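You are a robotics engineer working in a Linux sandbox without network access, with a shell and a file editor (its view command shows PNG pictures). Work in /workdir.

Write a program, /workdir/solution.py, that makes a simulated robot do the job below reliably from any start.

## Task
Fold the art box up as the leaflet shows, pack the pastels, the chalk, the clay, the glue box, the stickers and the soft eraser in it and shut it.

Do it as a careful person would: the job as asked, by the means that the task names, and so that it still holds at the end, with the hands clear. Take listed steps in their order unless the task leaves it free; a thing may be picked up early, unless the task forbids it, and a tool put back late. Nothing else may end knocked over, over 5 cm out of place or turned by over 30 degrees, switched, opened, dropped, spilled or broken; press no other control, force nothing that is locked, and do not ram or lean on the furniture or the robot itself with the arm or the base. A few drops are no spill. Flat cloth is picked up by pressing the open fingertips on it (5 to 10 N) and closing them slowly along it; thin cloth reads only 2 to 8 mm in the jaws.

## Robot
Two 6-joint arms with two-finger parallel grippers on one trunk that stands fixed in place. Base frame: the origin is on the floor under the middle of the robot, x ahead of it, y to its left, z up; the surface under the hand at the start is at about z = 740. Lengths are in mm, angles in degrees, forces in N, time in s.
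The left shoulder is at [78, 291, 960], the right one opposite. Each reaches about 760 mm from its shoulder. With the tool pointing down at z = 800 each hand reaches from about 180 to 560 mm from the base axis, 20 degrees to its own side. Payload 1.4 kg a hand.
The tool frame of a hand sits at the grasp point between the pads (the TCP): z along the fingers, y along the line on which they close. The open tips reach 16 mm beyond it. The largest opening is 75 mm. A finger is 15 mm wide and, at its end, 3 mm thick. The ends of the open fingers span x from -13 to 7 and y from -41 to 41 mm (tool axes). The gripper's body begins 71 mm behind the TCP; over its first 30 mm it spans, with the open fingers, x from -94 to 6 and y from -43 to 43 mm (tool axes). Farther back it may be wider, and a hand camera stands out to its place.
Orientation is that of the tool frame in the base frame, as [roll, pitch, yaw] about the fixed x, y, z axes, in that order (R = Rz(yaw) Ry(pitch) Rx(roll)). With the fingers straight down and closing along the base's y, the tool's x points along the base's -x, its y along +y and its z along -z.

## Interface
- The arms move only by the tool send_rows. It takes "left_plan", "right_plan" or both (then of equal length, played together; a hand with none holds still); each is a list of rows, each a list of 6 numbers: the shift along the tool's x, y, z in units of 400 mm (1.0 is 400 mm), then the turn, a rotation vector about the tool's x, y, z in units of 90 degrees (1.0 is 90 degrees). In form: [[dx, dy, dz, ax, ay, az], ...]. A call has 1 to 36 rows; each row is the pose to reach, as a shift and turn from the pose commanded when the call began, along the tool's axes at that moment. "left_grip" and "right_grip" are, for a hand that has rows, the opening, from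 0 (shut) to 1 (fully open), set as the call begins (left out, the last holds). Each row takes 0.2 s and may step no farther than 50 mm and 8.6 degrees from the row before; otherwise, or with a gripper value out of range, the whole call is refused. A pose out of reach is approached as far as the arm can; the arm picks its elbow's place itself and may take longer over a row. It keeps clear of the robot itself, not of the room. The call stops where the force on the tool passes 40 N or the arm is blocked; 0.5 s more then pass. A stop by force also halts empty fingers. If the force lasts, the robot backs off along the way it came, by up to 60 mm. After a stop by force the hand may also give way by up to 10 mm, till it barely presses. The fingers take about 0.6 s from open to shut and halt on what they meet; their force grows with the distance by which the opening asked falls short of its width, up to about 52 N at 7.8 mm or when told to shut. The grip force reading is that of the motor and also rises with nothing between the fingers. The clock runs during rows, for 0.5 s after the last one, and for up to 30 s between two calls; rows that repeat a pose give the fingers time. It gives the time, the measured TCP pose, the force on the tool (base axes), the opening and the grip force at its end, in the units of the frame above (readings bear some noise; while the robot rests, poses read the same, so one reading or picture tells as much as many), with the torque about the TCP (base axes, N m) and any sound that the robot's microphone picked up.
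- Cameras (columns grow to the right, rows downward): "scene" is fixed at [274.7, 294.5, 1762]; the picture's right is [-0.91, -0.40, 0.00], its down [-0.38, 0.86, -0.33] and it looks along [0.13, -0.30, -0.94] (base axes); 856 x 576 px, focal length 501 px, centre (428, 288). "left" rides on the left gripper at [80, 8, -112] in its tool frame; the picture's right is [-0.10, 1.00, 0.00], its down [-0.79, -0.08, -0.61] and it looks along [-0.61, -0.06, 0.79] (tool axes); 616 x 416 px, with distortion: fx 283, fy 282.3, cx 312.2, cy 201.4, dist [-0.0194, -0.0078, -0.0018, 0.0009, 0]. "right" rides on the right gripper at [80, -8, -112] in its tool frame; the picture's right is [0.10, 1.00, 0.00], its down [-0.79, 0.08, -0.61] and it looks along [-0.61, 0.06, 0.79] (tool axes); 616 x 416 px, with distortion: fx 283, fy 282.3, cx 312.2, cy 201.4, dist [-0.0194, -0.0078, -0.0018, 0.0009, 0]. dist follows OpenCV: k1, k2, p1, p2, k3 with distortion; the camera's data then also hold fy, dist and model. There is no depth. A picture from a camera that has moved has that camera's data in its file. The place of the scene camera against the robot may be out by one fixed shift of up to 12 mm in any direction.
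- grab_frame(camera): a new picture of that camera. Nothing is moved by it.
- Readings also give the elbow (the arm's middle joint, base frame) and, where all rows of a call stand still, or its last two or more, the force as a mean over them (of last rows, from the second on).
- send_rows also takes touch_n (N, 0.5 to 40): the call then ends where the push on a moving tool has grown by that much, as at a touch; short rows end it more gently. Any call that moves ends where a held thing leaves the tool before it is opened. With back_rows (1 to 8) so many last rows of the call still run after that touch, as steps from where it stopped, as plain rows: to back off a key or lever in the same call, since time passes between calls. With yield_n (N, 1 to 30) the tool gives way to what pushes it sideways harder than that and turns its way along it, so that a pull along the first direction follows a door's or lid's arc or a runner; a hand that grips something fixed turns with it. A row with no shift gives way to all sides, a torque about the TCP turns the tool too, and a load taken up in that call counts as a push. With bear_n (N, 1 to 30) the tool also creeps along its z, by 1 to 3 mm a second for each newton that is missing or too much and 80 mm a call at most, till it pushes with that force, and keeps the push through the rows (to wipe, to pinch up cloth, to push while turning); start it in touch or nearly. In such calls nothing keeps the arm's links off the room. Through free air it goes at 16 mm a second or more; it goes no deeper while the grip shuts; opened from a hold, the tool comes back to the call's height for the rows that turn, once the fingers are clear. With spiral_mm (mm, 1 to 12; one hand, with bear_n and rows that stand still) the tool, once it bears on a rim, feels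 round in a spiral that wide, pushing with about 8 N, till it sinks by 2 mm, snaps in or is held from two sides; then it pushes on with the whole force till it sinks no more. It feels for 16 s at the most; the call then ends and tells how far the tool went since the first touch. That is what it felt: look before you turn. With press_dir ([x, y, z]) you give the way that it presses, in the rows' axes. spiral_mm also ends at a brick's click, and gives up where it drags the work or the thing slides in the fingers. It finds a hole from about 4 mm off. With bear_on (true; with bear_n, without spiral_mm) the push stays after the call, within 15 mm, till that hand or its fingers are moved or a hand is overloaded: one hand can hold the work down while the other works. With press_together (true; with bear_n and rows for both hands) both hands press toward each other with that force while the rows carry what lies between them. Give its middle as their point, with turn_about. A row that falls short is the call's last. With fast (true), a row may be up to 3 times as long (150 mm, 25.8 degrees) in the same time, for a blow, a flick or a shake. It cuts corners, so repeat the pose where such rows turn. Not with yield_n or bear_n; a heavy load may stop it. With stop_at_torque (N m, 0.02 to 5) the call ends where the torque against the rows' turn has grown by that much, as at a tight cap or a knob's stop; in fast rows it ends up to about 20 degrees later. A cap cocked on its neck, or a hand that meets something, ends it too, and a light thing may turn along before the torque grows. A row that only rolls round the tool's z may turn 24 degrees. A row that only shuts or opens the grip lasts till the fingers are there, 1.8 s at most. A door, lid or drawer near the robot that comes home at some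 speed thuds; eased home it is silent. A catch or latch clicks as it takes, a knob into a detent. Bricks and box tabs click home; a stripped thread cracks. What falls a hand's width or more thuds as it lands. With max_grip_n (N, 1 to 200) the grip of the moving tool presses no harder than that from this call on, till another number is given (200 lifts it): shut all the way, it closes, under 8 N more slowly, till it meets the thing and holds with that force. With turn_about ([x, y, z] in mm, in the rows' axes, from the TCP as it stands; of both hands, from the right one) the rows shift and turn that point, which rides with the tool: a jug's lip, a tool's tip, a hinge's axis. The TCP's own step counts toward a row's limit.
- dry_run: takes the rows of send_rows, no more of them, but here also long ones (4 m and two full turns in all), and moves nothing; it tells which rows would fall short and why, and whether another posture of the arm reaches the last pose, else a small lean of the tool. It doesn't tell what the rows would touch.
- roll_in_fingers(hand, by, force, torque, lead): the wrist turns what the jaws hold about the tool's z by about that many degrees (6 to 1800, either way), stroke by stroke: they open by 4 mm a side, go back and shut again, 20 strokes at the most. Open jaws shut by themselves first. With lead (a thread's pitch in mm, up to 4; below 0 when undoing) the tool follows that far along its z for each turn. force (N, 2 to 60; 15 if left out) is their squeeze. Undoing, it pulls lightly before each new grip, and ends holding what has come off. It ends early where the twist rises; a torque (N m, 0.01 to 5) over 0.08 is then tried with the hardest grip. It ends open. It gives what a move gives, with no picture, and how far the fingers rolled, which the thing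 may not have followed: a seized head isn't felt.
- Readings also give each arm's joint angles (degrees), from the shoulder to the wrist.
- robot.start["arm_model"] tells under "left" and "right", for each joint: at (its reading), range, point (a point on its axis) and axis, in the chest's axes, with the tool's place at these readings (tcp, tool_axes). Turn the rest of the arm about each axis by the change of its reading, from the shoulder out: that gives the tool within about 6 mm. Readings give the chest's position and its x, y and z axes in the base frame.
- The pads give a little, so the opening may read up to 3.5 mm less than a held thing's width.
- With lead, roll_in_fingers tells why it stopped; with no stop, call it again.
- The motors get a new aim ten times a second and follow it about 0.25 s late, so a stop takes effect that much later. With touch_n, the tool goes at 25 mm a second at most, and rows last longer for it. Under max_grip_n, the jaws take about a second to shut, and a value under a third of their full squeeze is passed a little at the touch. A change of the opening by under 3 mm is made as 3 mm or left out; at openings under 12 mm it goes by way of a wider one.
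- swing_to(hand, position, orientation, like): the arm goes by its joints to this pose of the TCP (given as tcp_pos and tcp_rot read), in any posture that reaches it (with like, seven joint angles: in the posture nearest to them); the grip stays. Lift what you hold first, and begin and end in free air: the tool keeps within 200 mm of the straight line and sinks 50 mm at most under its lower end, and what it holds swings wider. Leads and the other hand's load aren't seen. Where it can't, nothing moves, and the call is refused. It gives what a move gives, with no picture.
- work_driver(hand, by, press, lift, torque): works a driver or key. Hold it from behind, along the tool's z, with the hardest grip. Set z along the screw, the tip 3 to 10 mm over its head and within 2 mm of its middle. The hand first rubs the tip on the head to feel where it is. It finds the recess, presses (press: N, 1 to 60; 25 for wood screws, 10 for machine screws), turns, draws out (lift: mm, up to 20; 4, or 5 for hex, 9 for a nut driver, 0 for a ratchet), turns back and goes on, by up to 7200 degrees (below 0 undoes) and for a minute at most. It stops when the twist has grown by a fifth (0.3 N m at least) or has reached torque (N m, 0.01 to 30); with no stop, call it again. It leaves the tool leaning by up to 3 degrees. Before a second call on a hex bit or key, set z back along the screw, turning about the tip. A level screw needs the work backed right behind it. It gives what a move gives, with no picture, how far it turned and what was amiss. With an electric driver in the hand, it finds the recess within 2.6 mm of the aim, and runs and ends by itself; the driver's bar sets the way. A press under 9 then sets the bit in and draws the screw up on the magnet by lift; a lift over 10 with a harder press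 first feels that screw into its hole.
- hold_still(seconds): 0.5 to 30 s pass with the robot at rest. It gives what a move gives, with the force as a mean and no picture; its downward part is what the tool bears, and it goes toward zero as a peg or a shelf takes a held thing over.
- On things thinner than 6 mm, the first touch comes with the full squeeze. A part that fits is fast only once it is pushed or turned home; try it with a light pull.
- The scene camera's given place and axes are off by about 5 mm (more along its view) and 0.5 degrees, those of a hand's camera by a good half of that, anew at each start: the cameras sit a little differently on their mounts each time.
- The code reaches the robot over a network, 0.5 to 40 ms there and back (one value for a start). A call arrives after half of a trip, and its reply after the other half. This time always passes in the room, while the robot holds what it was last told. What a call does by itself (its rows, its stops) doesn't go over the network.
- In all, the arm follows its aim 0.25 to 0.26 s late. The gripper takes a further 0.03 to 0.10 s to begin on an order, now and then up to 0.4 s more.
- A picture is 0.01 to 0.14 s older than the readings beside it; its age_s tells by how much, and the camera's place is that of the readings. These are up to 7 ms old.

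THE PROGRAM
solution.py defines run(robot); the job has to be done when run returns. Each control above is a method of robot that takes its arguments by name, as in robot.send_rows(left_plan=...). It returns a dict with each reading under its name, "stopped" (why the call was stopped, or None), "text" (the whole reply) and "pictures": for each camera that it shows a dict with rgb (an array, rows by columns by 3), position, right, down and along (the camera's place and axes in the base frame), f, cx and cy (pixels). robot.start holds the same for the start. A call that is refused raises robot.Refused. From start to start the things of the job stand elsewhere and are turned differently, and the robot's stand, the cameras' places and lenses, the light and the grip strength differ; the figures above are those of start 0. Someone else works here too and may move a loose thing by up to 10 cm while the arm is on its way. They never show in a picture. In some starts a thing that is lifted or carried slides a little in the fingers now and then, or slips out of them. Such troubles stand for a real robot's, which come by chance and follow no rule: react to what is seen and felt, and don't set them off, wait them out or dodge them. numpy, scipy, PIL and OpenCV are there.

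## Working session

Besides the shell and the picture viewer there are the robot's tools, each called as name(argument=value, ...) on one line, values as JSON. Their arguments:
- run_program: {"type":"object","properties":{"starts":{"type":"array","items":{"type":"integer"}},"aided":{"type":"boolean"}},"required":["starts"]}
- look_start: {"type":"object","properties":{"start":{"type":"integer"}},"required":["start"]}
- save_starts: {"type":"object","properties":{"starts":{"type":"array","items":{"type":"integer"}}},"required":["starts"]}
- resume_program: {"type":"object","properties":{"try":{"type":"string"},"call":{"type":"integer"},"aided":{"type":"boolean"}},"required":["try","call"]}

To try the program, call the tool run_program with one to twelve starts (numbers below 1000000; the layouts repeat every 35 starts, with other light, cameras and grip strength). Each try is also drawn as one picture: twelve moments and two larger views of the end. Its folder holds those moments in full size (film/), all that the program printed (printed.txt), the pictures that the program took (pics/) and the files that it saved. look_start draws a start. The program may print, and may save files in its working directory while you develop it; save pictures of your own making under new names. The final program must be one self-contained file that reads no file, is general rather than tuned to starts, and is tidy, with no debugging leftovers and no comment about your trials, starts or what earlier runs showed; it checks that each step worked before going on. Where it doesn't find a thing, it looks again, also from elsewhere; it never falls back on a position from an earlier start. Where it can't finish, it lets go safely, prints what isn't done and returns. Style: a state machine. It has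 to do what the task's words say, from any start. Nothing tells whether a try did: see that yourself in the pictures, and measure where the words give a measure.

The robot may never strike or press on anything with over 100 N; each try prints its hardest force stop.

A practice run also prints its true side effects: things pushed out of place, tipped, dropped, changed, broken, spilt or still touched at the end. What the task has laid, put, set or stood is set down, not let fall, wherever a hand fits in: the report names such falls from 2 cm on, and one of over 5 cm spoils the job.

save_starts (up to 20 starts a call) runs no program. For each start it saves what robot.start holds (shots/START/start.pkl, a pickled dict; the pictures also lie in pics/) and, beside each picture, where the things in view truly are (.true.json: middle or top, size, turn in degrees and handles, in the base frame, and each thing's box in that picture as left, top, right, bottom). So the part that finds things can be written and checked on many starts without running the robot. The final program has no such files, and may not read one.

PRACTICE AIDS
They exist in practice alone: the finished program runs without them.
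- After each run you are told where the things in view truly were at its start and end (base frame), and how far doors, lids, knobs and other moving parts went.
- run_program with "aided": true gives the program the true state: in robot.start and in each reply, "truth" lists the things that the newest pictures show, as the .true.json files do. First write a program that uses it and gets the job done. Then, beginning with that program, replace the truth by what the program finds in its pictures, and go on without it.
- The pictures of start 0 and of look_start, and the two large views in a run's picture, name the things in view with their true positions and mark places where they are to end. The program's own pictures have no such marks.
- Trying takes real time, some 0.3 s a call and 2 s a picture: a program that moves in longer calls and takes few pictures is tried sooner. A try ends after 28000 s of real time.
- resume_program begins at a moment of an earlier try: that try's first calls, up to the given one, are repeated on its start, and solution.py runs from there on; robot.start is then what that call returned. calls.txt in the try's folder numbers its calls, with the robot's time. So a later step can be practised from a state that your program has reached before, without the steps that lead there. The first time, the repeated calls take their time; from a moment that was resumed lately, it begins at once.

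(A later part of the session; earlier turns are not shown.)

```bash
cd /workdir && cat src/j_work.py
```

```text
# ---------------------------------------------------------------- working on the box

class Worker(Lookout):
    """Plans and does the single moves on the box."""
    hold = None  # the right hand's pose in the box's frame while it holds the front wall
    pressing = False  # whether the left hand holds the floor down
    locked = False  # whether the front wall is locked

    def follow(self, arm, path, opening=None, **options):
        """Moves through steps that are given in the box's frame."""
        self.go({arm: steps(path, self.box.floor)}, {} if opening is None else {arm: opening}, **options)

    def follow_both(self, left_path, right_path, openings=(), **options):
        self.go({self.left: steps(left_path, self.box.floor), self.right: steps(right_path, self.box.floor)}, openings, **options)

    def approach(self, arm, path, opening):
        self.travel(arm, self.box.floor @ steps(path)[0].pose, opening)

    def lift_off(self, arm, height=60):
        self.go({arm: [up(arm.pose, 5), up(arm.pose, height)]})

    def hold_down(self, arm, path, opening):
        self.approach(arm, path, opening)
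        self.follow(arm, path[1], wait=1)
        self.follow(arm, path[2:], stride=5, wait=1)

    def hook(self, arm, path):
        self.approach(arm, path, HOOK_OPENING)
        self.follow(arm, path[1], wait=1)
        self.follow(arm, path[2:4], stride=5, wait=1)
        self.follow(arm, path[4:6], stride=5, wait=1)
        self.follow(arm, path[6:], stride=8, turn=5)

    def settle(self, arm, T):
        """Goes to a pose close by and makes up for the arm's friction; gives the shift that this took."""
        self.go({arm: T}, stride=10, wait=1)
        miss = (T[:3, 3] - arm.pose[:3, 3]) * [1, 1, 0]
        if np.linalg.norm(miss) > 1.5:
            self.go({arm: pose(miss) @ T}, wait=1)
        return pose(miss)

    def drag(self, paths, checks=()):
        """Draws something along the table under the shut fingers of one hand or both.

        It ends early if at one of the steps in checks the fingers have come off.
        """
        for arm in filter(paths.get, (self.right, self.left)):
            self.grip(arm, 0, 1)
            self.travel(arm, paths[arm][0].pose)
            paths[arm] = steps(paths[arm], self.settle(arm, paths[arm][1].pose))
        self.go({arm: path[2] for arm, path in paths.items()}, stride=5, wait=1)
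        [self.rep('poked', arm) for arm in paths]
        for first, last in zip((3, *checks), (*checks, None)):
            if all(arm.pose[2, 3] > arm.goal[2, 3] - 12 for arm in paths):
                self.go({arm: path[first:last] for arm, path in paths.items()}, stride=10, turn=3, wait=2)
                [self.rep('drawn', arm) for arm in paths]
        self.go({arm: [up(arm.pose, 3), up(arm.pose, 40)] for arm in paths}, stride=8)

    def drag_margin(self, arm, poses, force):
        """The joints' margins while a hand draws something through some poses, and as it is lifted off."""
        q = arm.pushing(arm.solve(poses)[0], pull_along(poses, force))
        return np.min([slack_of(q) + 4, arm.trunk_room(q) - 16, arm.solve(up(poses, 40))[1] + 4], 0)

    def best_pokes(self, arm, floors, rows):
        """The poses of a hand that stays on one spot of the card, as far as it can, through some places of the box."""
        def flat_under(spot):
            return any(abs(self.box[name][2, 2]) > 0.995 and outside(self.box.corners(name)[:, :2], app(self.box.floor, spot)) < -10
                       for name in NAMES)

        best = -np.inf, []
        for spot, stance in itertools.product(filter(flat_under, itertools.product((0, -65, 65), rows, [CARD / 2])), STANCES):
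            points = np.array([app(floor, spot) for floor in floors])
            poses = pokes(arm, points, *stance)
            margins = np.minimum(self.drag_margin(arm, poses, 12), self.table.depth(points) - 15)
            if margins[0] > 6:
                margins = np.min([margins] + [self.margin(arm, up(poses, height), 0, skip=['partner']) for height in (0, 40)], 0)
            count = (margins > 6).cumprod().sum()
            worth = 30 * count + margins[:count].min(initial=20) + (abs(spot[1]) - abs(spot[0])) / 12 - abs(stance[0]) / 4
            best = max(best, (worth, poses[:count]), key=lambda pair: pair[0])
        return best[1]

    def plan_drag(self, place):
        """The places through which the box can be drawn toward a place, and the hands' poses.

        The box lags behind the fingers, so they go farther than it is to. One hand alone cannot turn it.
        """
        here, front, back, lag = self.box.floor, (-115, -55), (113, 175, 230, 280), 0.8
        for goal, rows in ((place, {self.left: back, self.right: front}), (pose(place[:3, 3], here[:3, :3]), {self.right: front + (55,)})):
            travel = max(np.linalg.norm(app(goal, spot) - app(here, spot)) for spot in ([0, -115, 0], [0, 280, 0]))
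            parts = np.linspace(0, np.clip(230 / (travel + 1), 0.5, 1 / lag), 9)
            poses = {arm: self.best_pokes(arm, [blend(here, goal, part) for part in parts], rows[arm]) for arm in rows}
            count = min(map(len, poses.values())) if len(rows) > 1 else min(len(poses[self.right]), 4)
            if count > 2:
                return [blend(here, goal, lag * part) for part in parts[:count]], {arm: path[:count] for arm, path in poses.items()}
        raise NoWay('the hands cannot draw the box to its place')

    def drag_box(self, floors, poses, force):
        self.drag({arm: drag_path(path, force) for arm, path in poses.items()})
        self.box, self.pressing = self.box.but(floors[-1]), False
        self.look(2.5 * ON_TABLE)

    def hold_floor(self, place, leeway=(35, 8)):
        """Holds the floor down with the left hand; a box that is too far from its place is drawn there first."""
        if (gap(self.box.floor, place) > leeway).any():
            self.lift_off(self.left, 70 * self.pressing)
            self.drag_box(*self.plan_drag(place), 10)
            self.rest(self.right)
        if not self.pressing:
            on_top = (opening for opening in (OPEN, 50, 25) if self.table.depth(app(self.box.floor, [-opening / 2 - 4, 84, 0])) > 28)
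            self.hold_down(self.left, FLOOR_PRESS, next(on_top, 0))
            self.pressing = True

    def hold_front(self):
        if self.hold is None:
            self.approach(self.right, up(FRONT_HOLD, 55), 28)
            self.follow(self.right, FRONT_HOLD, wait=1)
            self.grip(self.right, 0, max_grip_n=200)
            self.rep('front', self.right)
            if not 5 < self.right.opening < 14:
                raise Trouble('the front wall is not in the jaws')
            self.hold = FRONT_HOLD
        if self.pressing:
            self.lift_off(self.left, 70)
            self.pressing = False

    def release_front(self):
        if self.hold is not None:
            self.grip(self.right, 30)
            self.lift_off(self.right, 55)
            self.hold = None

    def room_for(self, box, fixed_only=False):
        """The least room round a box."""
        rim = rim_of(box)[::4]
        return min(block.room(rim, 0).min() for block in [TRUNK, self.table] + ([] if fixed_only else self.things()))

    def leeway(self, box):
        """What it is worth that a box leaves room round itself, and over each thing for a hand."""
        rim = rim_of(box)[::4]
        rooms = [block.room(rim * [1, 1, 0] + [0, 0, block.pose[2, 3]], 0).min() for block in self.things()]
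        return min(self.room_for(box), 40) / 5 + sum(min(room - 60, 0) / 4 for room in rooms)

    def places(self, wanted=None):
        """The places (worth, pose) for the box: the nearer to the wanted place or to where it is, the better.

        At a wanted place it is let go, so the table has to reach under its back wall, where the lid weighs on it.
        """
        here = self.box.floor
        if self.hold is None:
            shifts = (0, 14, 21, 28) if self.pressing else [0]
            return [(-5 * bool(shift) - shift / 8, pose([shift, 0, 0]) @ here) for shift in shifts]
        grid = itertools.product(range(345, 521, 25), range(-180, 96, 25), range(-38, 46, 8))
        places = [T for T in itertools.starmap(on_table, grid) if self.table.depth(T[:3, 3]) > 70]
        if wanted is None:
            return [(0, here)] + [(-3 - gap(here, T) @ [0.02, 0.1], T) for T in places]
        return [(self.leeway(self.box.but(T)) - gap(wanted, T) @ [0.1, 0.25] + min(self.table.depth(app(T, [0, 100, 0])) - 35, 0), T)
                for T in [here] + places]

    def best_way(self, arm, ways, places=None):
        """The best of some ways to do a step: (worth, place for the box, way), or None."""
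        partner, options, best = self.other(arm), [], None
        costs, spots = map(np.array, zip(*places or [(0, self.box.floor)]))

        @functools.cache
        def free(k):
            boxes = (self.box.but(blend(self.box.floor, spots[k], part)) for part in (1, 0.7, 0.35))
            return k == 0 or min(self.room_for(box, fixed_only=self.pressing) for box in boxes) > 12

        for way in ways:
            if self.hold is not None and way.partner is None:
                way = way._replace(partner=[box.floor @ self.hold for box in way.states])
            slack = arm.solve(spots[:, None] @ poses_of(way.path))[1].min(1)
            if way.partner:
                slack = np.minimum(slack, partner.solve(spots[:, None] @ np.array(way.partner))[1].min(1))
            options += [(way.worth + costs[k], min(slack[k], 12), k, way) for k in np.flatnonzero(slack > 2)]
        options = (option for option in sorted(options, key=lambda option: -option[0] - option[1]) if free(option[2]))
        for worth, margin, k, way in itertools.islice(options, 1500):
            least = max(2, best[0] - worth) if best else 2
            if best and margin <= least:
                break
            postures = arm.solve(spots[k] @ poses_of(way.path))[0]
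            others = partner.solve(spots[k] @ np.array(way.partner))[0] if way.partner else [None] * len(postures)
            for box, q, opening, other in list(zip(way.states, postures, way.openings, others))[::-1]:
                box = box.but(spots[k] @ box.floor)
                margin = min(margin, self.room(arm, q, opening, box, other, PANELS))
                if other is not None and margin > least:
                    margin = min(margin, self.room(partner, other, 20, touching=PANELS, skip=[*PANELS, 'partner']))
                if self.hold is not None and margin > least:
                    margin = min(margin, self.room_for(box))
                if margin <= least:
                    break
            else:
                best = worth + margin, spots[k], way
        return best

    def choose(self, arm, ways, wanted=None):
        """Chooses one of some ways to do a step and a place for the box, and takes the box there."""
        for _ in range(4):
            best = self.best_way(arm, ways, self.places(wanted))
            if best is None:
                break
            _, place, way = best
            self.log('plan', round(best[0]), *[(place[:2, 3].round(), round(yaw_of(place)))] * int(gap(place, self.box.floor).max() > 0.1))
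            if gap(place, self.box.floor).max() < 0.1:
                return way
            if not self.pressing:
                self.present(place)
                return way
            self.hold_floor(place, leeway=0)
            if self.best_way(arm, [way]):
                return way
        raise NoWay(f'the {arm.name} hand cannot reach its work')

    def present(self, place):
        """Slides the box to a place by its front wall, its back raised off the table."""
        lift = 12 if self.box.angles['back'] < 15 else 3
        self.travel(self.left, pose([330, 380, 960], FRONT_GRIP))
        self.go({self.right: [floor @ self.hold for floor in (tilted(self.box.floor, lift), tilted(place, lift), place)]},
                turn=5, wait=1)
        self.box = self.box.but(place)
        self.look(back=(-5, 60))

    def slip_over(self, arm, grip):
        self.travel(arm, grip @ pose([0, 0, -FOLD_ENTRY]), FOLD_OPENING)
        self.go({arm: grip}, wait=1)

    def fold(self, arm, panel, ways, dwell=0):
        """Grips a panel, takes the box through the states of one of the ways, and lets go.

        A crease that is folded right over is held there for dwell rows, so that it springs back less.
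        """
        way = self.choose(arm, ways)
        grip = inv(way.states[1][panel]) @ way.path[1].pose
        states = [box.but(self.box.floor @ box.floor) for box in way.states[1:-1]]
        if gap(states[0].floor, self.box.floor)[1] > 5:
            self.go({self.right: states[0].floor @ self.hold}, turn=4, wait=1)
            self.box = self.box.but(states[0].floor)
            self.look(IN_HAND, back=(-20, 10))

        def both(states):
            paths = {arm: [box[panel] @ grip for box in states]}
            return paths if self.hold is None else {**paths, self.right: [box.floor @ self.hold for box in states]}

        self.slip_over(arm, self.box[panel] @ grip)
        self.go(both(states[:1]), {arm: 0}, wait=3, max_grip_n=200)
        self.rep('grip', arm)
        if arm.opening < 1:
            raise Trouble(f'the {panel.replace("_", " ")} is not in the jaws')
        self.go(both(states[1:13]), wait=1 + dwell * (states[12].angles[panel] > 135))
        self.rep('bent', arm)
        self.go(both(states[13:]), wait=1)
        self.box = states[-1]
        self.grip(arm, 12, 2)
        self.grip(arm, 25, 1)
        self.go({arm: arm.goal @ pose([0, 0, -FOLD_ENTRY])})

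    def sweep(self, arm, way):
        self.approach(arm, way.path, way.openings[0])
        self.follow(arm, way.path[1], wait=1)
        for opening, stage in itertools.groupby(zip(way.openings[2:], way.path[2:]), key=lambda pair: pair[0]):
            self.follow(arm, [step for _, step in stage], opening, stride=10, wait=0 if opening else 2, max_grip_n=200)
            self.rep(f'swept {opening}', arm)


# ---------------------------------------------------------------- moving things

GRIP_FORCE, DRAW_FORCE, OVER_WALLS = 12, 9, 62
Load = namedtuple('Load', 'name pose size')  # what a hand carries, with its pose in the tool frame


class Mover(Worker):
    """Picks things up and sets them down."""

    def __init__(self, robot):
        super().__init__(robot)
        self.draws = Counter()  # how often each thing has been drawn

    def thing_margin(self, arm, poses, opening, name):
        """The margins of a hand that works on a thing while the other one rests."""
        partner = self.other(arm)
        return self.margin(arm, poses, opening, other=partner.solve(REST[partner.side])[0], touching=['floor'], skip=[name])

    def plan_move(self, name, targets, block=None):
        """The best arm, grasp and target (worth, pose) for moving a thing; None if there is none."""
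        if not targets:
            return None
        block, best = block or self.blocks[name], (-np.inf, None)
        choices, (worths, goals) = grasps(block.size), map(np.array, zip(*targets))
        for arm in (self.left, self.right):
            def margins(poses, openings, height):
                return np.minimum(np.min([self.thing_margin(arm, up(poses, h), openings, name) for h in (0, height / 2, height)], 0), 8)

            picks = margins(block.pose @ np.array([g.pose for g in choices]), [min(g.width + 26, OPEN) for g in choices], 40)
            for grasp, margin in sorted(zip(choices, picks), key=lambda pair: -pair[0].worth - pair[1]):
                if margin > 2 and grasp.worth + margin + worths.max() + 8 > best[0]:
                    puts = margins(goals @ grasp.held, grasp.width + 8, OVER_WALLS)
                    scores = np.where(puts > 0, grasp.worth + margin + worths + puts, -np.inf)
                    best = max(best, (scores.max(), (arm, grasp, goals[scores.argmax()])), key=lambda pair: pair[0])
        return best[1]

    def can_lift(self, name):
        return self.plan_move(name, [(0, self.blocks[name].pose)]) is not None

    def slides(self, name):
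        """The free ways (worth, shifts, arm) along which one of the arms might draw a thing over the table."""
        others = [other.room for key, other in self.blocks.items() if key != name] + [functools.partial(self.box.room, skip=['floor'])]
        outline = self.blocks[name].outline()
        crowding = min([room(outline, 0).min() for room in others] + [self.table.depth(outline).min() - 10])
        for turn, length in itertools.product(range(0, 360, 15), (25, 60, 100, 140, 180)):
            shifts = np.linspace(0, length, 7)[:, None] * Rz(turn)[:, 0]
            swept = outline + shifts[1:, None]
            rooms = np.min([room(swept, 0) for room in others] + [self.table.depth(swept) - 10], (0, 2))
            steady = min(*handle_on(self.blocks[name], shifts[-1])[1], 12)
            for arm in (self.left, self.right):
                awkward = stretch(arm, swept[-1].mean(0)) / 12 + max(stretch(arm, outline.mean(0)) - 250, 0) / 6
                if rooms.min() > min(10, crowding - 1):
                    yield min(rooms[-1], 40) / 3 + min(rooms.min(), 25) / 3 + 1.5 * steady - awkward - length / 50, shifts, arm

    def plan_draw(self, name, targets, tries):
        """The best way (arm, the thing at its end, the hand's poses) to draw a thing to where it can be picked up.

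        The more tries there have been, the more it is left to chance, so that one that failed is not made over again.
        """
        block, fallback, random = self.blocks[name], None, np.random.default_rng(tries)

        def awkward(block):
            return min(stretch(arm, block.pose[:3, 3]) for arm in (self.left, self.right))

        def strain(stance):
            return np.abs(stance) @ [0.17, 0.03, 0.03] + 8 * (abs(stance[0]) > 45)

        @functools.cache
        def stances(arm):
            toward = unit((arm.kin.base - block.pose[:3, 3]) * [1, 1, 0])
            points = np.outer((-12, 0, 12), toward) + up(block.pose, block.size[2] / 2)[:3, 3]
            margins = self.thing_margin(arm, np.array([pokes(arm, points, *stance) for stance in ALL_STANCES]), 0, name).max(1)
            worths = {stance: min(margin, 20) - strain(stance) for stance, margin in zip(ALL_STANCES, margins) if margin > 0}
            return sorted(worths, key=worths.get)[-25:]

        def ways(arm, shifts):
            toward = unit((arm.kin.base - block.pose[:3, 3]) * [1, 1, 0]) @ block.pose[:3, :2]
            middle, spare = handle_on(block, shifts[-1])
            offsets = [np.clip(part * toward, np.minimum(11 - spare, 0), np.maximum(spare - 11, 0)) for part in (0, 30, -30)]
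            for offset, stance in itertools.product(offsets, stances(arm)):
                poses = pokes(arm, app(block.pose, [*middle + offset, block.size[2] / 2]) + shifts, *stance)
                margin = arm.solve(poses)[1].min() > 3 and min(self.drag_margin(arm, poses, DRAW_FORCE).min(), 15)
                margin = margin > 3 and min(self.thing_margin(arm, poses, 0, name).min(), margin)
                if margin > 3:
                    yield margin - strain(stance) - np.linalg.norm(offset) / 4, poses

        for _, shifts, arm in sorted(self.slides(name), key=lambda slide: random.normal(0, 0.7 * tries) - slide[0])[:60]:
            _, poses = max(ways(arm, shifts), key=lambda way: way[0], default=(0, None))
            end = Block(pose(shifts[-1]) @ block.pose, block.size)
            if poses is not None and self.plan_move(name, targets, end):
                return arm, end, poses
            if poses is not None and awkward(end) < awkward(block) - 35:
                fallback = fallback or (arm, end, poses)
        return fallback

    def relays(self, name, targets):
        """Free places (worth, pose) close by, to which a thing can be shifted so as to be taken on to a target."""
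        block = self.blocks[name]
        if not self.can_lift(name):
            return []
        spots = [Block(pose([*block.pose[:2, 3] + shift, TABLE + block.size[2] / 2], Rz(yaw)), block.size)
                 for shift in itertools.product(range(-100, 101, 20), repeat=2) for yaw in range(0, 180, 45)]
        spots = [spot for spot in spots if self.table.depth(spot.pose[:3, 3]) > 35
                 and min(other.room(spot.outline(), 0).min() for other in [self.box, *self.things(but=name)]) > 15]
        spots.sort(key=lambda spot: max(stretch(arm, spot.pose[:3, 3]) for arm in (self.left, self.right)))
        return [(0, spot.pose @ pose(R=Rz(yaw))) for spot in spots[:20] if self.plan_move(name, targets, spot) for yaw in (0, 180)]

    def hover(self, arm, T, opening):
        """Goes to where the hand's camera sees what lies at a grasp, and takes pictures."""
        poses = np.array([T @ pose([0, 0, -back]) for back in range(120, 39, -20)])
        margins = np.minimum(self.margin(arm, poses, opening), 8)
        if margins.max() < 0:
            return []
        self.travel(arm, poses[margins.argmax()], opening)
        return [self.see(arm.camera), self.see(self.scene)]

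    def still_there(self, arm, name, T):
        """Looks at a thing from over a pose, and tells whether it and the others lie as they were thought to."""
        before = self.blocks[name]
        self.rest(self.other(arm))
        views = self.hover(arm, T, OPEN)
        self.find_again(name, views)
        block = self.blocks[name] = self.blocks[name].aligned(before)
        self.log('  pick', name, arm.side, gap(block.pose, before.pose))
        others_moved = views and self.notice_moves(views)
        return not others_moved and block.size == before.size and (gap(block.pose, before.pose) < [8, 8]).all()

    def check_neighbours(self, name):
        """Looks closely at the things that may have come to lie next to one."""
        for key, block in list(self.blocks.items()):
            if key in THINGS and key != name and not self.box.holds(block) and gap(block.pose, self.blocks[name].pose)[0] < 200:
                self.find_again(key, looks=1)

    def draw(self, name, arm, end, poses):
        before = self.blocks[name]
        if self.still_there(arm, name, poses[0]):
            self.drag({arm: drag_path(pose(self.blocks[name].pose[:3, 3] - before.pose[:3, 3]) @ poses, DRAW_FORCE)}, checks=(4, 6))
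            self.blocks[name] = end
            self.find_again(name, self.hover(arm, poses[-1], OPEN))
            self.log('  drawn', name, gap(self.blocks[name].aligned(end).pose, end.pose))

    def grasp(self, name, arm, grasp):
        """Tries to pick a thing up, and tells whether it is in the hand."""
        if not self.still_there(arm, name, self.blocks[name].pose @ grasp.pose):
            return False
        T = self.blocks[name].pose @ grasp.pose
        self.travel(arm, up(T, 32), min(grasp.width + 26, OPEN))
        self.settle(arm, T)
        self.rep('at ' + name, arm)
        down = arm.pose[2, 3] < T[2, 3] + 7
        if down:
            self.grip(arm, 0, 6, max_grip_n=GRIP_FORCE)
        if down and abs(arm.opening - grasp.width + 1.5) < 5:
            arm.load = Load(name, inv(grasp.held), self.blocks.pop(name).size)
        else:
            self.grip(arm, min(grasp.width + 26, OPEN))
        self.go({arm: [up(T, 15), up(T, 40)]}, stride=10)
        self.rep('lifted', arm)
        if not down:
            self.check_neighbours(name)
        return arm.load is not None

    def riders(self, name):
        """The things that lie on a thing."""
        block = self.blocks[name]
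        return [key for key, other in self.blocks.items() if key in THINGS and other.bottom() > block.bottom() + 6
                and block.room(other.outline() * [1, 1, 0] + [0, 0, block.top()], 0).min() < 1]

    def bring_nearer(self, name, targets):
        """Shifts or draws a thing toward where it can be taken to a target; False if there is no way to."""
        relays = self.relays(name, targets)
        if self.plan_move(name, relays):
            return self.move_thing(name, relays)
        plan = self.plan_draw(name, targets, self.draws[name])
        if plan is not None:
            self.log('draw', name, self.blocks[name].pose[:2, 3].round(), plan[1].pose[:2, 3].round())
            self.draws[name] += 1
            self.draw(name, *plan)
        return plan is not None

    def pick(self, name, targets):
        """Picks a thing up, freeing it and bringing it nearer if need be. Gives arm, grasp and target, or None."""
        for rider in self.riders(name):
            self.park(rider, [self.box])
        for _ in range(8):
            plan = self.plan_move(name, targets)
            if plan is None and not self.bring_nearer(name, targets):
                return None
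            if plan is not None and self.grasp(name, *plan[:2]):
                return plan
        raise Trouble(f'the hand does not get hold of the {name}')

    def move_thing(self, name, targets):
        """Takes a thing to one of the targets and looks where it lies; False if there is no way to."""
        plan = self.pick(name, targets)
        if plan is None:
            return False
        arm, grasp, target = plan
        T, size = target @ grasp.held, arm.load.size
        self.travel(arm, up(T, OVER_WALLS))
        self.settle(arm, up(T, 12))
        self.go({arm: Step(pose((T[:3, 3] - arm.pose[:3, 3]) * [0.5, 0.5, 0]) @ T, (0, 0, -2))}, stride=4, wait=1)
        self.rep('put', arm)
        self.grip(arm, grasp.width + 8)
        arm.load, self.blocks[name] = None, Block(target, size)
        self.go({arm: [up(T, 20), up(T, OVER_WALLS)]}, stride=12)
        self.find_again(name, looks=1)
        self.log('  put', name, gap(self.blocks[name].aligned(Block(target, size)).pose, target))
        return True

    def free_spots(self, name, boxes):
        """The best places (worth, pose) for a thing, clear of these boxes: on the table, or else on another thing."""
        block, found = self.blocks[name], []
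        radius, height = np.hypot(*block.size[:2]) / 2, block.size[2] / 2
        spots = np.array(list(itertools.product(range(130, 631, 20), range(-700, 701, 20), [TABLE + height])))
        room = np.min([other.room(spots, radius + 25 * (key == 'table')) for key, other in self.blocks.items() if key != name]
                      + [box.room(spots, radius + 10) for box in boxes] + [self.table.depth(spots) - radius + 5], 0)
        for arm in (self.left, self.right):
            worth = np.minimum(room, 40) / 4 - np.maximum(stretch(arm, spots), 70) / 10 - np.linalg.norm(spots - block.pose[:3, 3], axis=1) / 60
            worth[room <= 20] = -np.inf
            found += [(worth[k], pose(spots[k], Rz(yaw))) for k in np.argsort(-worth)[:25] if room[k] > 20 for yaw in range(0, 360, 90)]
        for key, base in self.blocks.items():
            if key in THINGS and key != name and base.size[1] >= 30 and base.bottom() < TABLE + 2 and not self.riders(key):
                T = base.pose @ pose([0, 0, base.size[2] / 2 + height])
                if min(box.room(Block(T, block.size).outline() * [1, 1, 0] + [0, 0, TABLE], 0).min() for box in boxes) > 25:
                    found += [(-18 - gap(T, block.pose)[0] / 60, T @ pose(R=Rz(yaw))) for yaw in (0, 180)]
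        return found

    def park(self, name, boxes):
        if not self.move_thing(name, self.free_spots(name, boxes)):
            raise Trouble(f'the {name} cannot be moved to a better place')

    def let_go(self, arm):
        """Frees a hand after trouble: what it carries is set down where it is, and it backs away."""
        load, arm.load = arm.load, None
        if load is not None:
            T = arm.pose @ load.pose
            self.blocks[load.name] = Block(pose([*T[:2, 3], TABLE + load.size[2] / 2], Rz(yaw_of(T))), load.size)
            if arm.opening > 20 and 'left the tool' not in str(self.reply['stopped']):
                with contextlib.suppress(Trouble):
                    self.go({arm: up(arm.pose, self.blocks[load.name].pose[2, 3] - T[2, 3])}, touch_n=6)
        with contextlib.suppress(Trouble):
            self.go({arm: arm.pose}, {arm: min(arm.opening + 20, OPEN)}, wait=3, max_grip_n=200)
        if arm.pose[2, 3] < TABLE + 130:
            ways = np.array([up(arm.pose @ pose([0, 0, -back]), 60 - back) for back in (60, 40, 20, 0)])
            ways = steps(list(ways[np.argsort(-np.minimum(self.margin(arm, ways, arm.opening, touching=()), 10), kind='stable')]))
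            try:
                self.go({arm: ways[0]}, stride=12)
            except Trouble:
                for way in ways:
                    with contextlib.suppress(Trouble, self.robot.Refused):
                        self.anchor(arm, arm.command_for(way))
                        break
        return load
```

```bash
cd /workdir && cat src/h_moves.py; sed -n 266,280p src/k_job.py
```

```text
# ---------------------------------------------------------------- the hands' paths, in the box's frame

FRONT_GRIP = aim(DOWN, [-1, 0, 0])
FRONT_HOLD = tip_at([0, -83.2, 18], FRONT_GRIP)
REST = {'left': pose([330, 300, 960], FRONT_GRIP), 'right': pose([330, -300, 960], FRONT_GRIP)}


def placed(box):
    """The same box in its own frame."""
    return box.but(np.eye(4))


# One way to do something: at each step of its path the box's state, the jaws' opening and the other hand's pose.
Way = namedtuple('Way', 'worth states path openings partner', defaults=[None])


def poses_of(path):
    return np.array([step.pose for step in path])


def hand_down(heading=0, pitch=0, roll=0, spin=0):
    """Fingers down with the camera looking along heading; pitch tips them ahead and roll to the left."""
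    return Rz(heading) @ Ry(-pitch) @ Rx(roll) @ Rz(spin) @ FRONT_GRIP


def press_path(x, y, R, force):
    """The fingertips come down on the card and hold it on the table."""
    T = tip_at([x, y, CARD / 2], R)
    return [Step(up(T, 40)), Step(up(T, 8)), Step(T), Step(T, (0, 0, -force))]


HOOK_OPENING = 40
# lift of the card, lean, roll and heading of the hand, push along the card and across it, advance under the card
HOOK_SIDE = ((4, 8, -4, 8, 4.5, 0.5, 0), (4, 8, 25, 8, 4.5, 0.5, 0), (7, 18, 25, -3, 4.5, 0.7, 0),
             (15, 22, 25, -3, 4, 1, 3), (22, 35, 28, 0, 2, 1.5, 10), (25, 42, 28, 0, 0, 1.5, 28))
HOOK_FRONT = ((7, 8, -4, 8, 7, 1.5, 0), (7, 8, 25, 8, 7, 1.5, 0), (11, 18, 25, -3, 7, 2, 0), (22, 25, 20, -3, 5, 3, 5),
              (40, 30, 10, 0, 2, 3, 14), (65, 20, 0, 0, 0, 3, 18), (92, 0, 0, 0, 0, 3, 20))


def hook_path(edge, reach, stages):
    """One fingertip comes down beside an edge that lies on the table, bears on it, lifts it and slips under it.

    The frame edge lies on the table with x into the card, which turns about a crease that is reach away.
    """
    corner = (-7.3, -HOOK_OPENING / 2, TIP[2])

    def at(lift, lean, roll, heading, push, across, advance, height=0):
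        R = Rz(heading) @ Ry(-lean) @ Rx(-roll) @ aim(DOWN, [0, 1, 0])
        radius = reach - advance
        T = tip_at([reach - radius * cos(lift), 0, radius * sin(lift) + height], R, corner)
        return Step(T, Ry(lift) @ [push, 0, across], corner).moved(edge)

    flat = (0, 8, -4, 8)
    return [at(*flat, 0, 0, -10, 35), at(*flat, 0, 0, -8, 10), at(*flat, 0, 0, -8), at(*flat, 0, -3, -8),
            at(*flat, 0, -3, 0), at(*flat, stages[0][4], -3, 0)] + [at(*stage) for stage in stages]


def front_hook_path(along):
    return hook_path(pose([along, -196.6, -CARD / 2], Rz(90)), 110, HOOK_FRONT)


SIDE_EDGE = pose([-154.3, 15, -CARD / 2])
SIDE_HOOK = hook_path(SIDE_EDGE, 255.8, HOOK_SIDE)
SIDE_GRIP = pinch(24, -15, -28, -1)
CENTRING = pose([0, -18, 0])  # takes the middle of the jaws to the card that the hooking finger carries


def about_far(angle):
    """The motion that turns the blank up about the far side's crease."""
    return about([101.5, 0, 0], Ry(angle))


def turned_up(grip, angle):
    """The hand that holds the near side, with the blank turned up farther by an angle; the hand turns less."""
    return tip_at(app(about_far(angle) @ grip, TIP), Ry(angle / 3) @ grip[:3, :3])


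@functools.cache
def far_press_ways():
    """The right hand's ways to hold the far side down while the left turns the blank up."""
    states = [Box(about_far(angle), {'far': angle}) for angle in (0, 0, 25, 47)]
    hook = [SIDE_HOOK[0].pose, SIDE_HOOK[7].pose, SIDE_HOOK[-1].pose, turned_up(SIDE_HOOK[-1].pose @ CENTRING, 27)]
    return [Way(-pitch / 6 - abs(spin) / 30, states, press_path(126, -65, hand_down(heading, pitch, 0, spin), 18), [0] * 4, hook)
            for pitch, heading, spin in itertools.product((30, 38, 46, 54), (85, 65, 45, 25), range(-75, 76, 25))]


def carry_path(start, end, slip=0):
    """The hand drags the blank between two places by its near side and folds that; its grip may be off by slip."""
    stages = [(0, 75, 45), (0.25, 79, 41), (0.5, 83, 37), (0.75, 87, 33), (1, 90, 30), (1, 90, -2)]
    stages += [(1, angle, -3) for angle in (100, 110, 118)] + [(1, angle, -1) for angle in (105, 90, 72)]
    path = [up(Box(blend(start, end, part), {'near': angle})['near'] @ pose([slip, 0, 0]) @ SIDE_GRIP, height)
            for part, angle, height in stages]
    return path + [path[-1] @ pose([0, 0, -50])]


def side_push_paths(box, side):
    """One finger raises a side by its edge, then pushes it far over so that it springs back upright."""
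    box, out = placed(box), 1 if side == 'far' else -1
    start, opening = box.angles[side], 40

    def turned(angle):
        return (box.but(**{side: angle})[side] @ pinch(0, 0, -28 * out, -out))[:3, :3]

    finger = opening / 2 * np.sign(turned(90)[0, 1] * out)

    def by_edge(angle, turn, height, clear=0, force=0):
        R, edge = turned(turn), app(box.but(**{side: angle})[side], [52.8, -20 * out, 0])
        point = (-3, finger, TIP[2] + (edge[2] + CARD / 2 - height) / R[2, 2])
        return Step(tip_at(edge + [clear * out, 0, 0], R, point), (-force * sin(turn) * out, 0, force * cos(turn)), point)

    def by_face(angle, force=0, u=42, n=-CARD / 2):
        face, point = box.but(**{side: angle})[side], (5, finger, TIP[2])
        return Step(tip_at(app(face, [u, -15 * out, n]), turned(90), point), face[:3, 2] * force, point)

    if start < 40:
        begin = by_edge(start, 80, 6, 10)
        way = [Step(up(begin.pose, 70)), begin, by_edge(start, 80, 5, 0, 2), by_edge(35, 80, 10, 0, 6),
               by_edge(50, 80, 17, 0, 8), by_edge(70, 85, 24, 0, 7), by_edge(88, 90, 32, 0, 6), by_face(100, 6, 34),
               by_face(112, 6, 34), by_face(95, 2, 34), by_edge(75, 90, 34), by_edge(58, 90, 34, 6)]
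        start = 58
    else:
        begin = by_edge(start, 90, 34, 12)
        way = [Step(up(begin.pose, 45)), begin]
    way += [by_edge(min(start, 80), 90, 36), by_edge(80, 90, 42, 0, 1.5)]
    way += [by_face(*stage) for stage in ((92, 2.5), (105, 4), (120, 5.5), (135, 6.5), (145, 11), (155, 17), (165, 21))]
    back = [by_face(*stage) for stage in ((150, 8), (135, 3), (120, 2), (105, 1), (92, 0))]
    return way, back + [by_face(84, n=-5), Step(up(by_face(84, n=-8).pose, 45))]


def roll_paths(box):
    """The inner finger rolls the inner wall over the ears; each path comes with the opening of the jaws.

    A wall that has sprung back half rolled is too limp to stand up by that, so the outer finger holds it upright.
    """
    box = placed(box)

    def inner(front, roll, lean, opening, force=0, shift=(0, 0, 0)):
        wall, point = box.but(front=front, top=roll / 2, inner=roll / 2)['inner'], (-3, opening / 2 + 1.5, TIP[2])
        return Step(tip_at(app(wall, [40, 0, -3]) + shift, Rx(lean) @ FRONT_GRIP, point), wall[:3, 2] * force, point)

    def outer(front, height, lean, opening, force=0, shift=(0, 0, 0)):
        wall, point = box.but(front=front)['front'], (-3, -opening / 2, TIP[2])
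        return Step(tip_at(app(wall, [height, 0, -CARD / 2]) + shift, Rx(lean) @ FRONT_GRIP, point), wall[:3, 2] * force, point)

    start, rolled = box.angles['front'], max(box.angles['top'] + box.angles['inner'], 0)
    raising = [(front, force) for front, force in ((60, 1.5), (75, 2), (90, 3)) if front > start]
    if rolled > 80:
        way = [outer(start, 42, 30, 60, shift=shift) for shift in ((0, -18, 65), (0, -16, 2), (0, 0, 0))]
        way += [outer(front, 42, 30, 60, force) for front, force in raising]
        return [(way, 60)] + [([outer(90, height, 0, w, 3)], w) for height, w in ((38, 42), (28, 35), (21, 28))]
    leans = {15: 30, 30: 28, 45: 26, 60: 22, 75: 18, 90: 14, 105: 8}
    shifts = (0, -32, 40 + rolled / 4), (0, -30 + rolled / 8, -4 + rolled / 4), (0, 0, 0)
    way = [inner(start, rolled, 30, 60, shift=shift) for shift in shifts]
    way += [inner(front, rolled, 30, 60, force) for front, force in raising]
    way += [inner(90, roll, lean, 60, 7) for roll, lean in leans.items() if roll > rolled]
    return [(way, 60)] + [([inner(90, roll, lean, w, 7)], w) for roll, lean, w in ((120, 0, 56), (135, -8, 50), (150, -14, 42))]


def clamp_step(depth, lean=0, force=0, y=-83.2):
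    """The jaws that deep over the doubled front wall, leaning about its top."""
    point = (0, 0, TIP[2] - depth)
    return Step(tip_at([0, y, 53], Rx(lean) @ FRONT_GRIP, point), (0, 0, -force), point)


FOLD_OPENING, FOLD_ENTRY = 44, 45
FLAP_GRIPS = [pinch(32, v, slant, camera) for v, slant in ((-50, -40), (0, -20), (0, 0), (0, 20), (50, 40)) for camera in (1, -1)]


def course(box, farthest, rest, floor=None):
    """The states of the box on its way to the farthest angles, and on to those at which it is let go."""
    def toward(first, angles, part):
        return first.but(**{name: first.angles[name] * (1 - part) + angle * part for name, angle in angles.items()})

    states = [toward(box, farthest, part) for part in np.linspace(0, 1, 13)]
    if floor is not None:
        states = [state.but(blend(box.floor, floor, min(k / 6, 1))) for k, state in enumerate(states)]
    return states + [toward(states[-1], rest, part) for part in np.linspace(0, 1, 6)[1:]]


def let_go_at(farthest):
    """Where to let go of a crease: a little before the angle to which it springs back."""
    return farthest / 2 + 16


def tilted(floor, angle):
    """The floor, turned up about its front edge."""
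    return floor @ about([0, -88, -CARD / 2], Rx(angle))


def fold_way(panel, grip, worth, states):
    """The hand slips over a panel and follows it through the states."""
    path, clear = [box[panel] @ grip for box in states], pose([0, 0, -FOLD_ENTRY])
    return Way(worth, states[:1] + states + states[-1:], steps([path[0] @ clear] + path + [path[-1] @ clear]),
               [FOLD_OPENING] * 2 + [3] * (len(states) - 1) + [25])


def ear_ways(box, ear, ends=(146, 140, 100, 85, 70)):
    """The ways to twist an ear in: all at once, or only part of the way."""
    box, upward = placed(box), np.sign(box[ear][2, 1])
    now = box.angles[ear]
    return [fold_way(ear, pinch(43, 7 * upward, slant * upward, camera), (end - 146) / 2 - lead / 4,
                     course(box.but(**{ear: now + lead}), {ear: end}, {ear: let_go_at(end)}))
            for slant in (78, 90, 105) for camera in (1, -1) for lead in (0, 10) for end in ends if end > now + 45]


FLOOR_PRESS = press_path(0, 78, aim([0.2, -0.7, -1], [0, 1, 0]), 20)


def sweep_way(box, ear, lean, camera):
    """One finger sweeps an ear round into the box, and the jaws press it flat on its side wall."""
    box = placed(box)
    side, end = np.sign(box[ear][:2, 3])
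    R = aim([0, -sin(lean) * end, -cos(lean)], [0, camera * end, 0])
    start = min(box.angles[ear], 20)
    stages = [(start, 24, 62)] + [(angle, 11, 62) for angle in np.linspace(start, 135, 9)]
    path = []
    for angle, clear, opening in stages:
        frame, point = box.but(**{ear: angle})[ear], (-7, np.sign(-side * R[0, 1]) * (opening / 2 + 5), TIP[2] - 18)
        push = 0.5 + max(angle, 0) / 150 if clear < 20 else 0
        path.append(Step(tip_at([*app(frame, [35, 0, -clear])[:2], 46], R, point), frame[:3, 2] * push, point))
    shut = tip_at([side * 100, end * 47, 28], R)
    angles, _, openings = zip(stages[0], *stages, (178, 0, 0), (90, 0, 40))
    return Way(lean * camera / 30, [box.but(**{ear: angle}) for angle in angles],
               [Step(up(path[0].pose, 55))] + path + [Step(shut), Step(up(shut, 60))], openings)


def sweep_ways(box, ear):
    return [sweep_way(box, ear, lean, camera) for lean in (0, 15, 30) for camera in (1, -1)]


# the back wall's and the lid's angles, the fingertips' distance from the lid's crease and face, their lean and push
LID_RAISING = ((45, 0, 142, 11, 60, 0.3), (60, 4, 135, 5, 60, 0.5), (70, 8, 110, 4, 58, 0.8), (80, 10, 85, 4, 56, 1),
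               (90, 12, 70, 4, 55, 1.5))
LID_LOWERING = ((90, 22, 75, 4, 55, 1.8), (90, 35, 85, 4, 52, 1.9), (90, 50, 100, 4, 46, 1.9), (90, 63, 112, 3, 40, 1.9))
LID_TUCKING = ((90, 70, 116, 3, 35, 5), (90, 78, 118, 3, 35, 8))
HORN_OPENING, HORN_LEANS = 21, (44, 20)


def lid_step(box, heading, back, lid, along, clear, lean, force):
    """The shut fingers push on the lid's outer face."""
    face = placed(box).but(back=back, lid=lid)['lid']
    return Step(tip_at(app(face, [along, 0, -clear]), Rz(heading) @ Rx(-lean) @ FRONT_GRIP), face[:3, 2] * force)


def horn_step(lean, depth=8, push=0, press=0):
    """The leaning jaws straddle the front wall: one finger stops the box, and the other is a shoehorn for the flap."""
    point = (0, HORN_OPENING / 2, TIP[2] - depth)
    return Step(tip_at([0, -78.4, 54.5], Rx(lean) @ FRONT_GRIP, point), (0, push, -press), point)


def closing_ways(box):
    """The left hand's ways to push the lid shut, with what the right hand does meanwhile."""
    ways, box = [], placed(box)
    stages = [(box.angles['back'], 0, 145, 22, 60, 0), *LID_RAISING, *LID_LOWERING, *LID_TUCKING, (90, 90, 118, 2, 35, 0)]
    states = [box.but(back=back, lid=lid) for back, lid, *_ in stages[:1] + stages]
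    far, steep = (horn_step(lean).pose for lean in HORN_LEANS)
    partner = [FRONT_HOLD] * (2 + len(LID_RAISING)) + [far] * len(LID_LOWERING) + [steep] * len(LID_TUCKING) + [far @ pose([0, 0, -35])]
    for heading in (0, -15, 15, -30, 30):
        path = [lid_step(box, heading, *stage) for stage in stages]
        ways.append(Way(-abs(heading) / 4, states, [Step(path[0].pose @ pose([0, 0, -45]))] + path, [0] * len(states), partner))
    return ways


FRONT_HOOKS = (0, 30, 60)


@functools.cache
def tray_ways(along):
    """For each step of making the tray, the ways of which the right hand needs one while the left holds the floor."""
    flat = Box(np.eye(4))
    tray = flat.but(near=89, far=89, front=44)
    paths = [sum(side_push_paths(flat.but(far=20), 'far'), []), sum(side_push_paths(flat.but(near=62), 'near'), []),
             sum([path for path, _ in roll_paths(tray)], []) + [clamp_step(29, -13), clamp_step(36)], front_hook_path(along)]
    choices = [[Way(0, [flat] * len(path), path, [HOOK_OPENING] * len(path))] for path in paths]
    for ear in ('far_front_ear', 'near_front_ear'):
        choices += [ear_ways(tray.but(front=0, **{ear: now}), ear, [end]) for now, end in ((-38, 70), (45, 140))]
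    return [[way._replace(partner=[FLOOR_PRESS[-1].pose] * len(way.path)) for way in ways] for ways in choices]


@functools.cache
def low_sweep(along):
    """The balls (x, y, z, radius) of the right hand that pass low over the table as it makes the tray."""
    hand = Kinematics('right').hand(HOOK_OPENING)
    swept = np.vstack([np.c_[app(T, hand[:, :3]), hand[:, 3]] for ways in tray_ways(along)[:4] for T in poses_of(ways[0].path)])
    return swept[swept[:, 2] - swept[:, 3] < 30]


Grasp = namedtuple('Grasp', 'worth pose held width')  # the hand in the thing's frame as it comes, and as it holds it


def grasps(size):
    """The ways to grip a lying thing from above."""
    found = []
    for turn, pitch, roll in itertools.product((0, 90, 180, 270), (0, -12, 12, -24, 24, -34, 34, -43, 43), (0, -7, 7, -14, 14)):
        width = size[1 - turn // 90 % 2]
        if width < 62 and width * abs(sin(roll)) < size[2] - 7:
            point = 0, 0, 3 + 7 * abs(sin(pitch)) + width / 2 * abs(sin(roll)) - size[2] / 2
            worth = -abs(pitch) / 5 - abs(roll) / 2 - (width - size[1]) / 8
            found.append(Grasp(worth, tip_at(point, hand_down(turn, pitch, roll)), tip_at(point, hand_down(turn, pitch)), width))
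    return found


# How the fingers may stand on something: their lean away from the shoulder, the hand's spin and the lean's bearing.
# At a great lean only the fingers' flat side grips.
STANCES = [(pitch, 0, 0) for pitch in (0, -15, 18, 32)] + list(itertools.product([41], (0, 90, -90), [0]))
ALL_STANCES = [(pitch, spin, turn) for pitch in (-50, -42, -30, -15, 0, 18, 32, 42, 50, 60) for spin in (0, 20, -20, 50, -50, 70, -70, 90, -90)
               for turn in (0, 15, -15, 30, -30, 45, -45, 60, -60) if abs(pitch) < 45 or abs(spin) == 90]


def stretch(arm, points):
    """How much nearer to an arm's shoulder or farther from it points lie than is best for it."""
    return np.abs(np.linalg.norm((points - arm.kin.base)[..., :2], axis=-1) - 420)


def pokes(arm, points, pitch, spin, turn):
    """The shut fingers on each of some points, in one stance; they touch with their lower edge."""
    headings = [bearing(point - arm.kin.base) + turn for point in points]
    return np.array([tip_at(point + Rz(heading) @ [6 * sin(pitch), 0, 4 * abs(sin(pitch))], hand_down(heading, pitch, 0, spin))
                     for point, heading in zip(points, headings)])


def handle_on(block, way):
    """Where to press on a thing to draw it along a way without tipping it, and by how much that may be missed."""
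    lead = 0.9 * block.size[2] * unit(way) @ block.pose[:3, :2]  # how far ahead of the fingers it bears on the table
    return -lead / 2, (block.size[:2] - np.abs(lead)) / 2


def pull_along(poses, force):
    return force * (DOWN + 0.4 * unit(app(poses[-1], TIP) - app(poses[0], TIP) + 1e-6))


def drag_path(poses, force):
    """The fingers come down on something, press on it and draw it along."""
    pull = pull_along(poses, force)
    return steps([up(poses[0], 40), up(poses[0], 8), Step(poses[0], force * DOWN)] + [Step(T, pull) for T in poses[1:]])
        self.go({left: path[0]})
        self.go({left: path[1:5] + [up(path[5], 20)]}, turn=5)
        self.go({left: path[5]}, stride=4, wait=1)
        self.rep('landed', left)
        path = carry_path(*ends, np.clip(left.pose[2, 3] - path[5][2, 3] - 4, 0, 15))
        self.go({left: path[6:9]}, wait=1)
        self.go({left: path[9:-1]}, wait=1)
        self.grip(left, 30, 4)
        self.box = self.box.but(self.place, near=60, far=18)
        self.go({left: path[-1]})
        self.approach(left, FLOOR_PRESS, OPEN)
        self.inspect(self.right, 2.5 * ON_TABLE, near=(30, 90), far=(0, 40))
        return 'raise_sides' if self.creased() else 'drag_blank'

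    def hold_tray(self):
```

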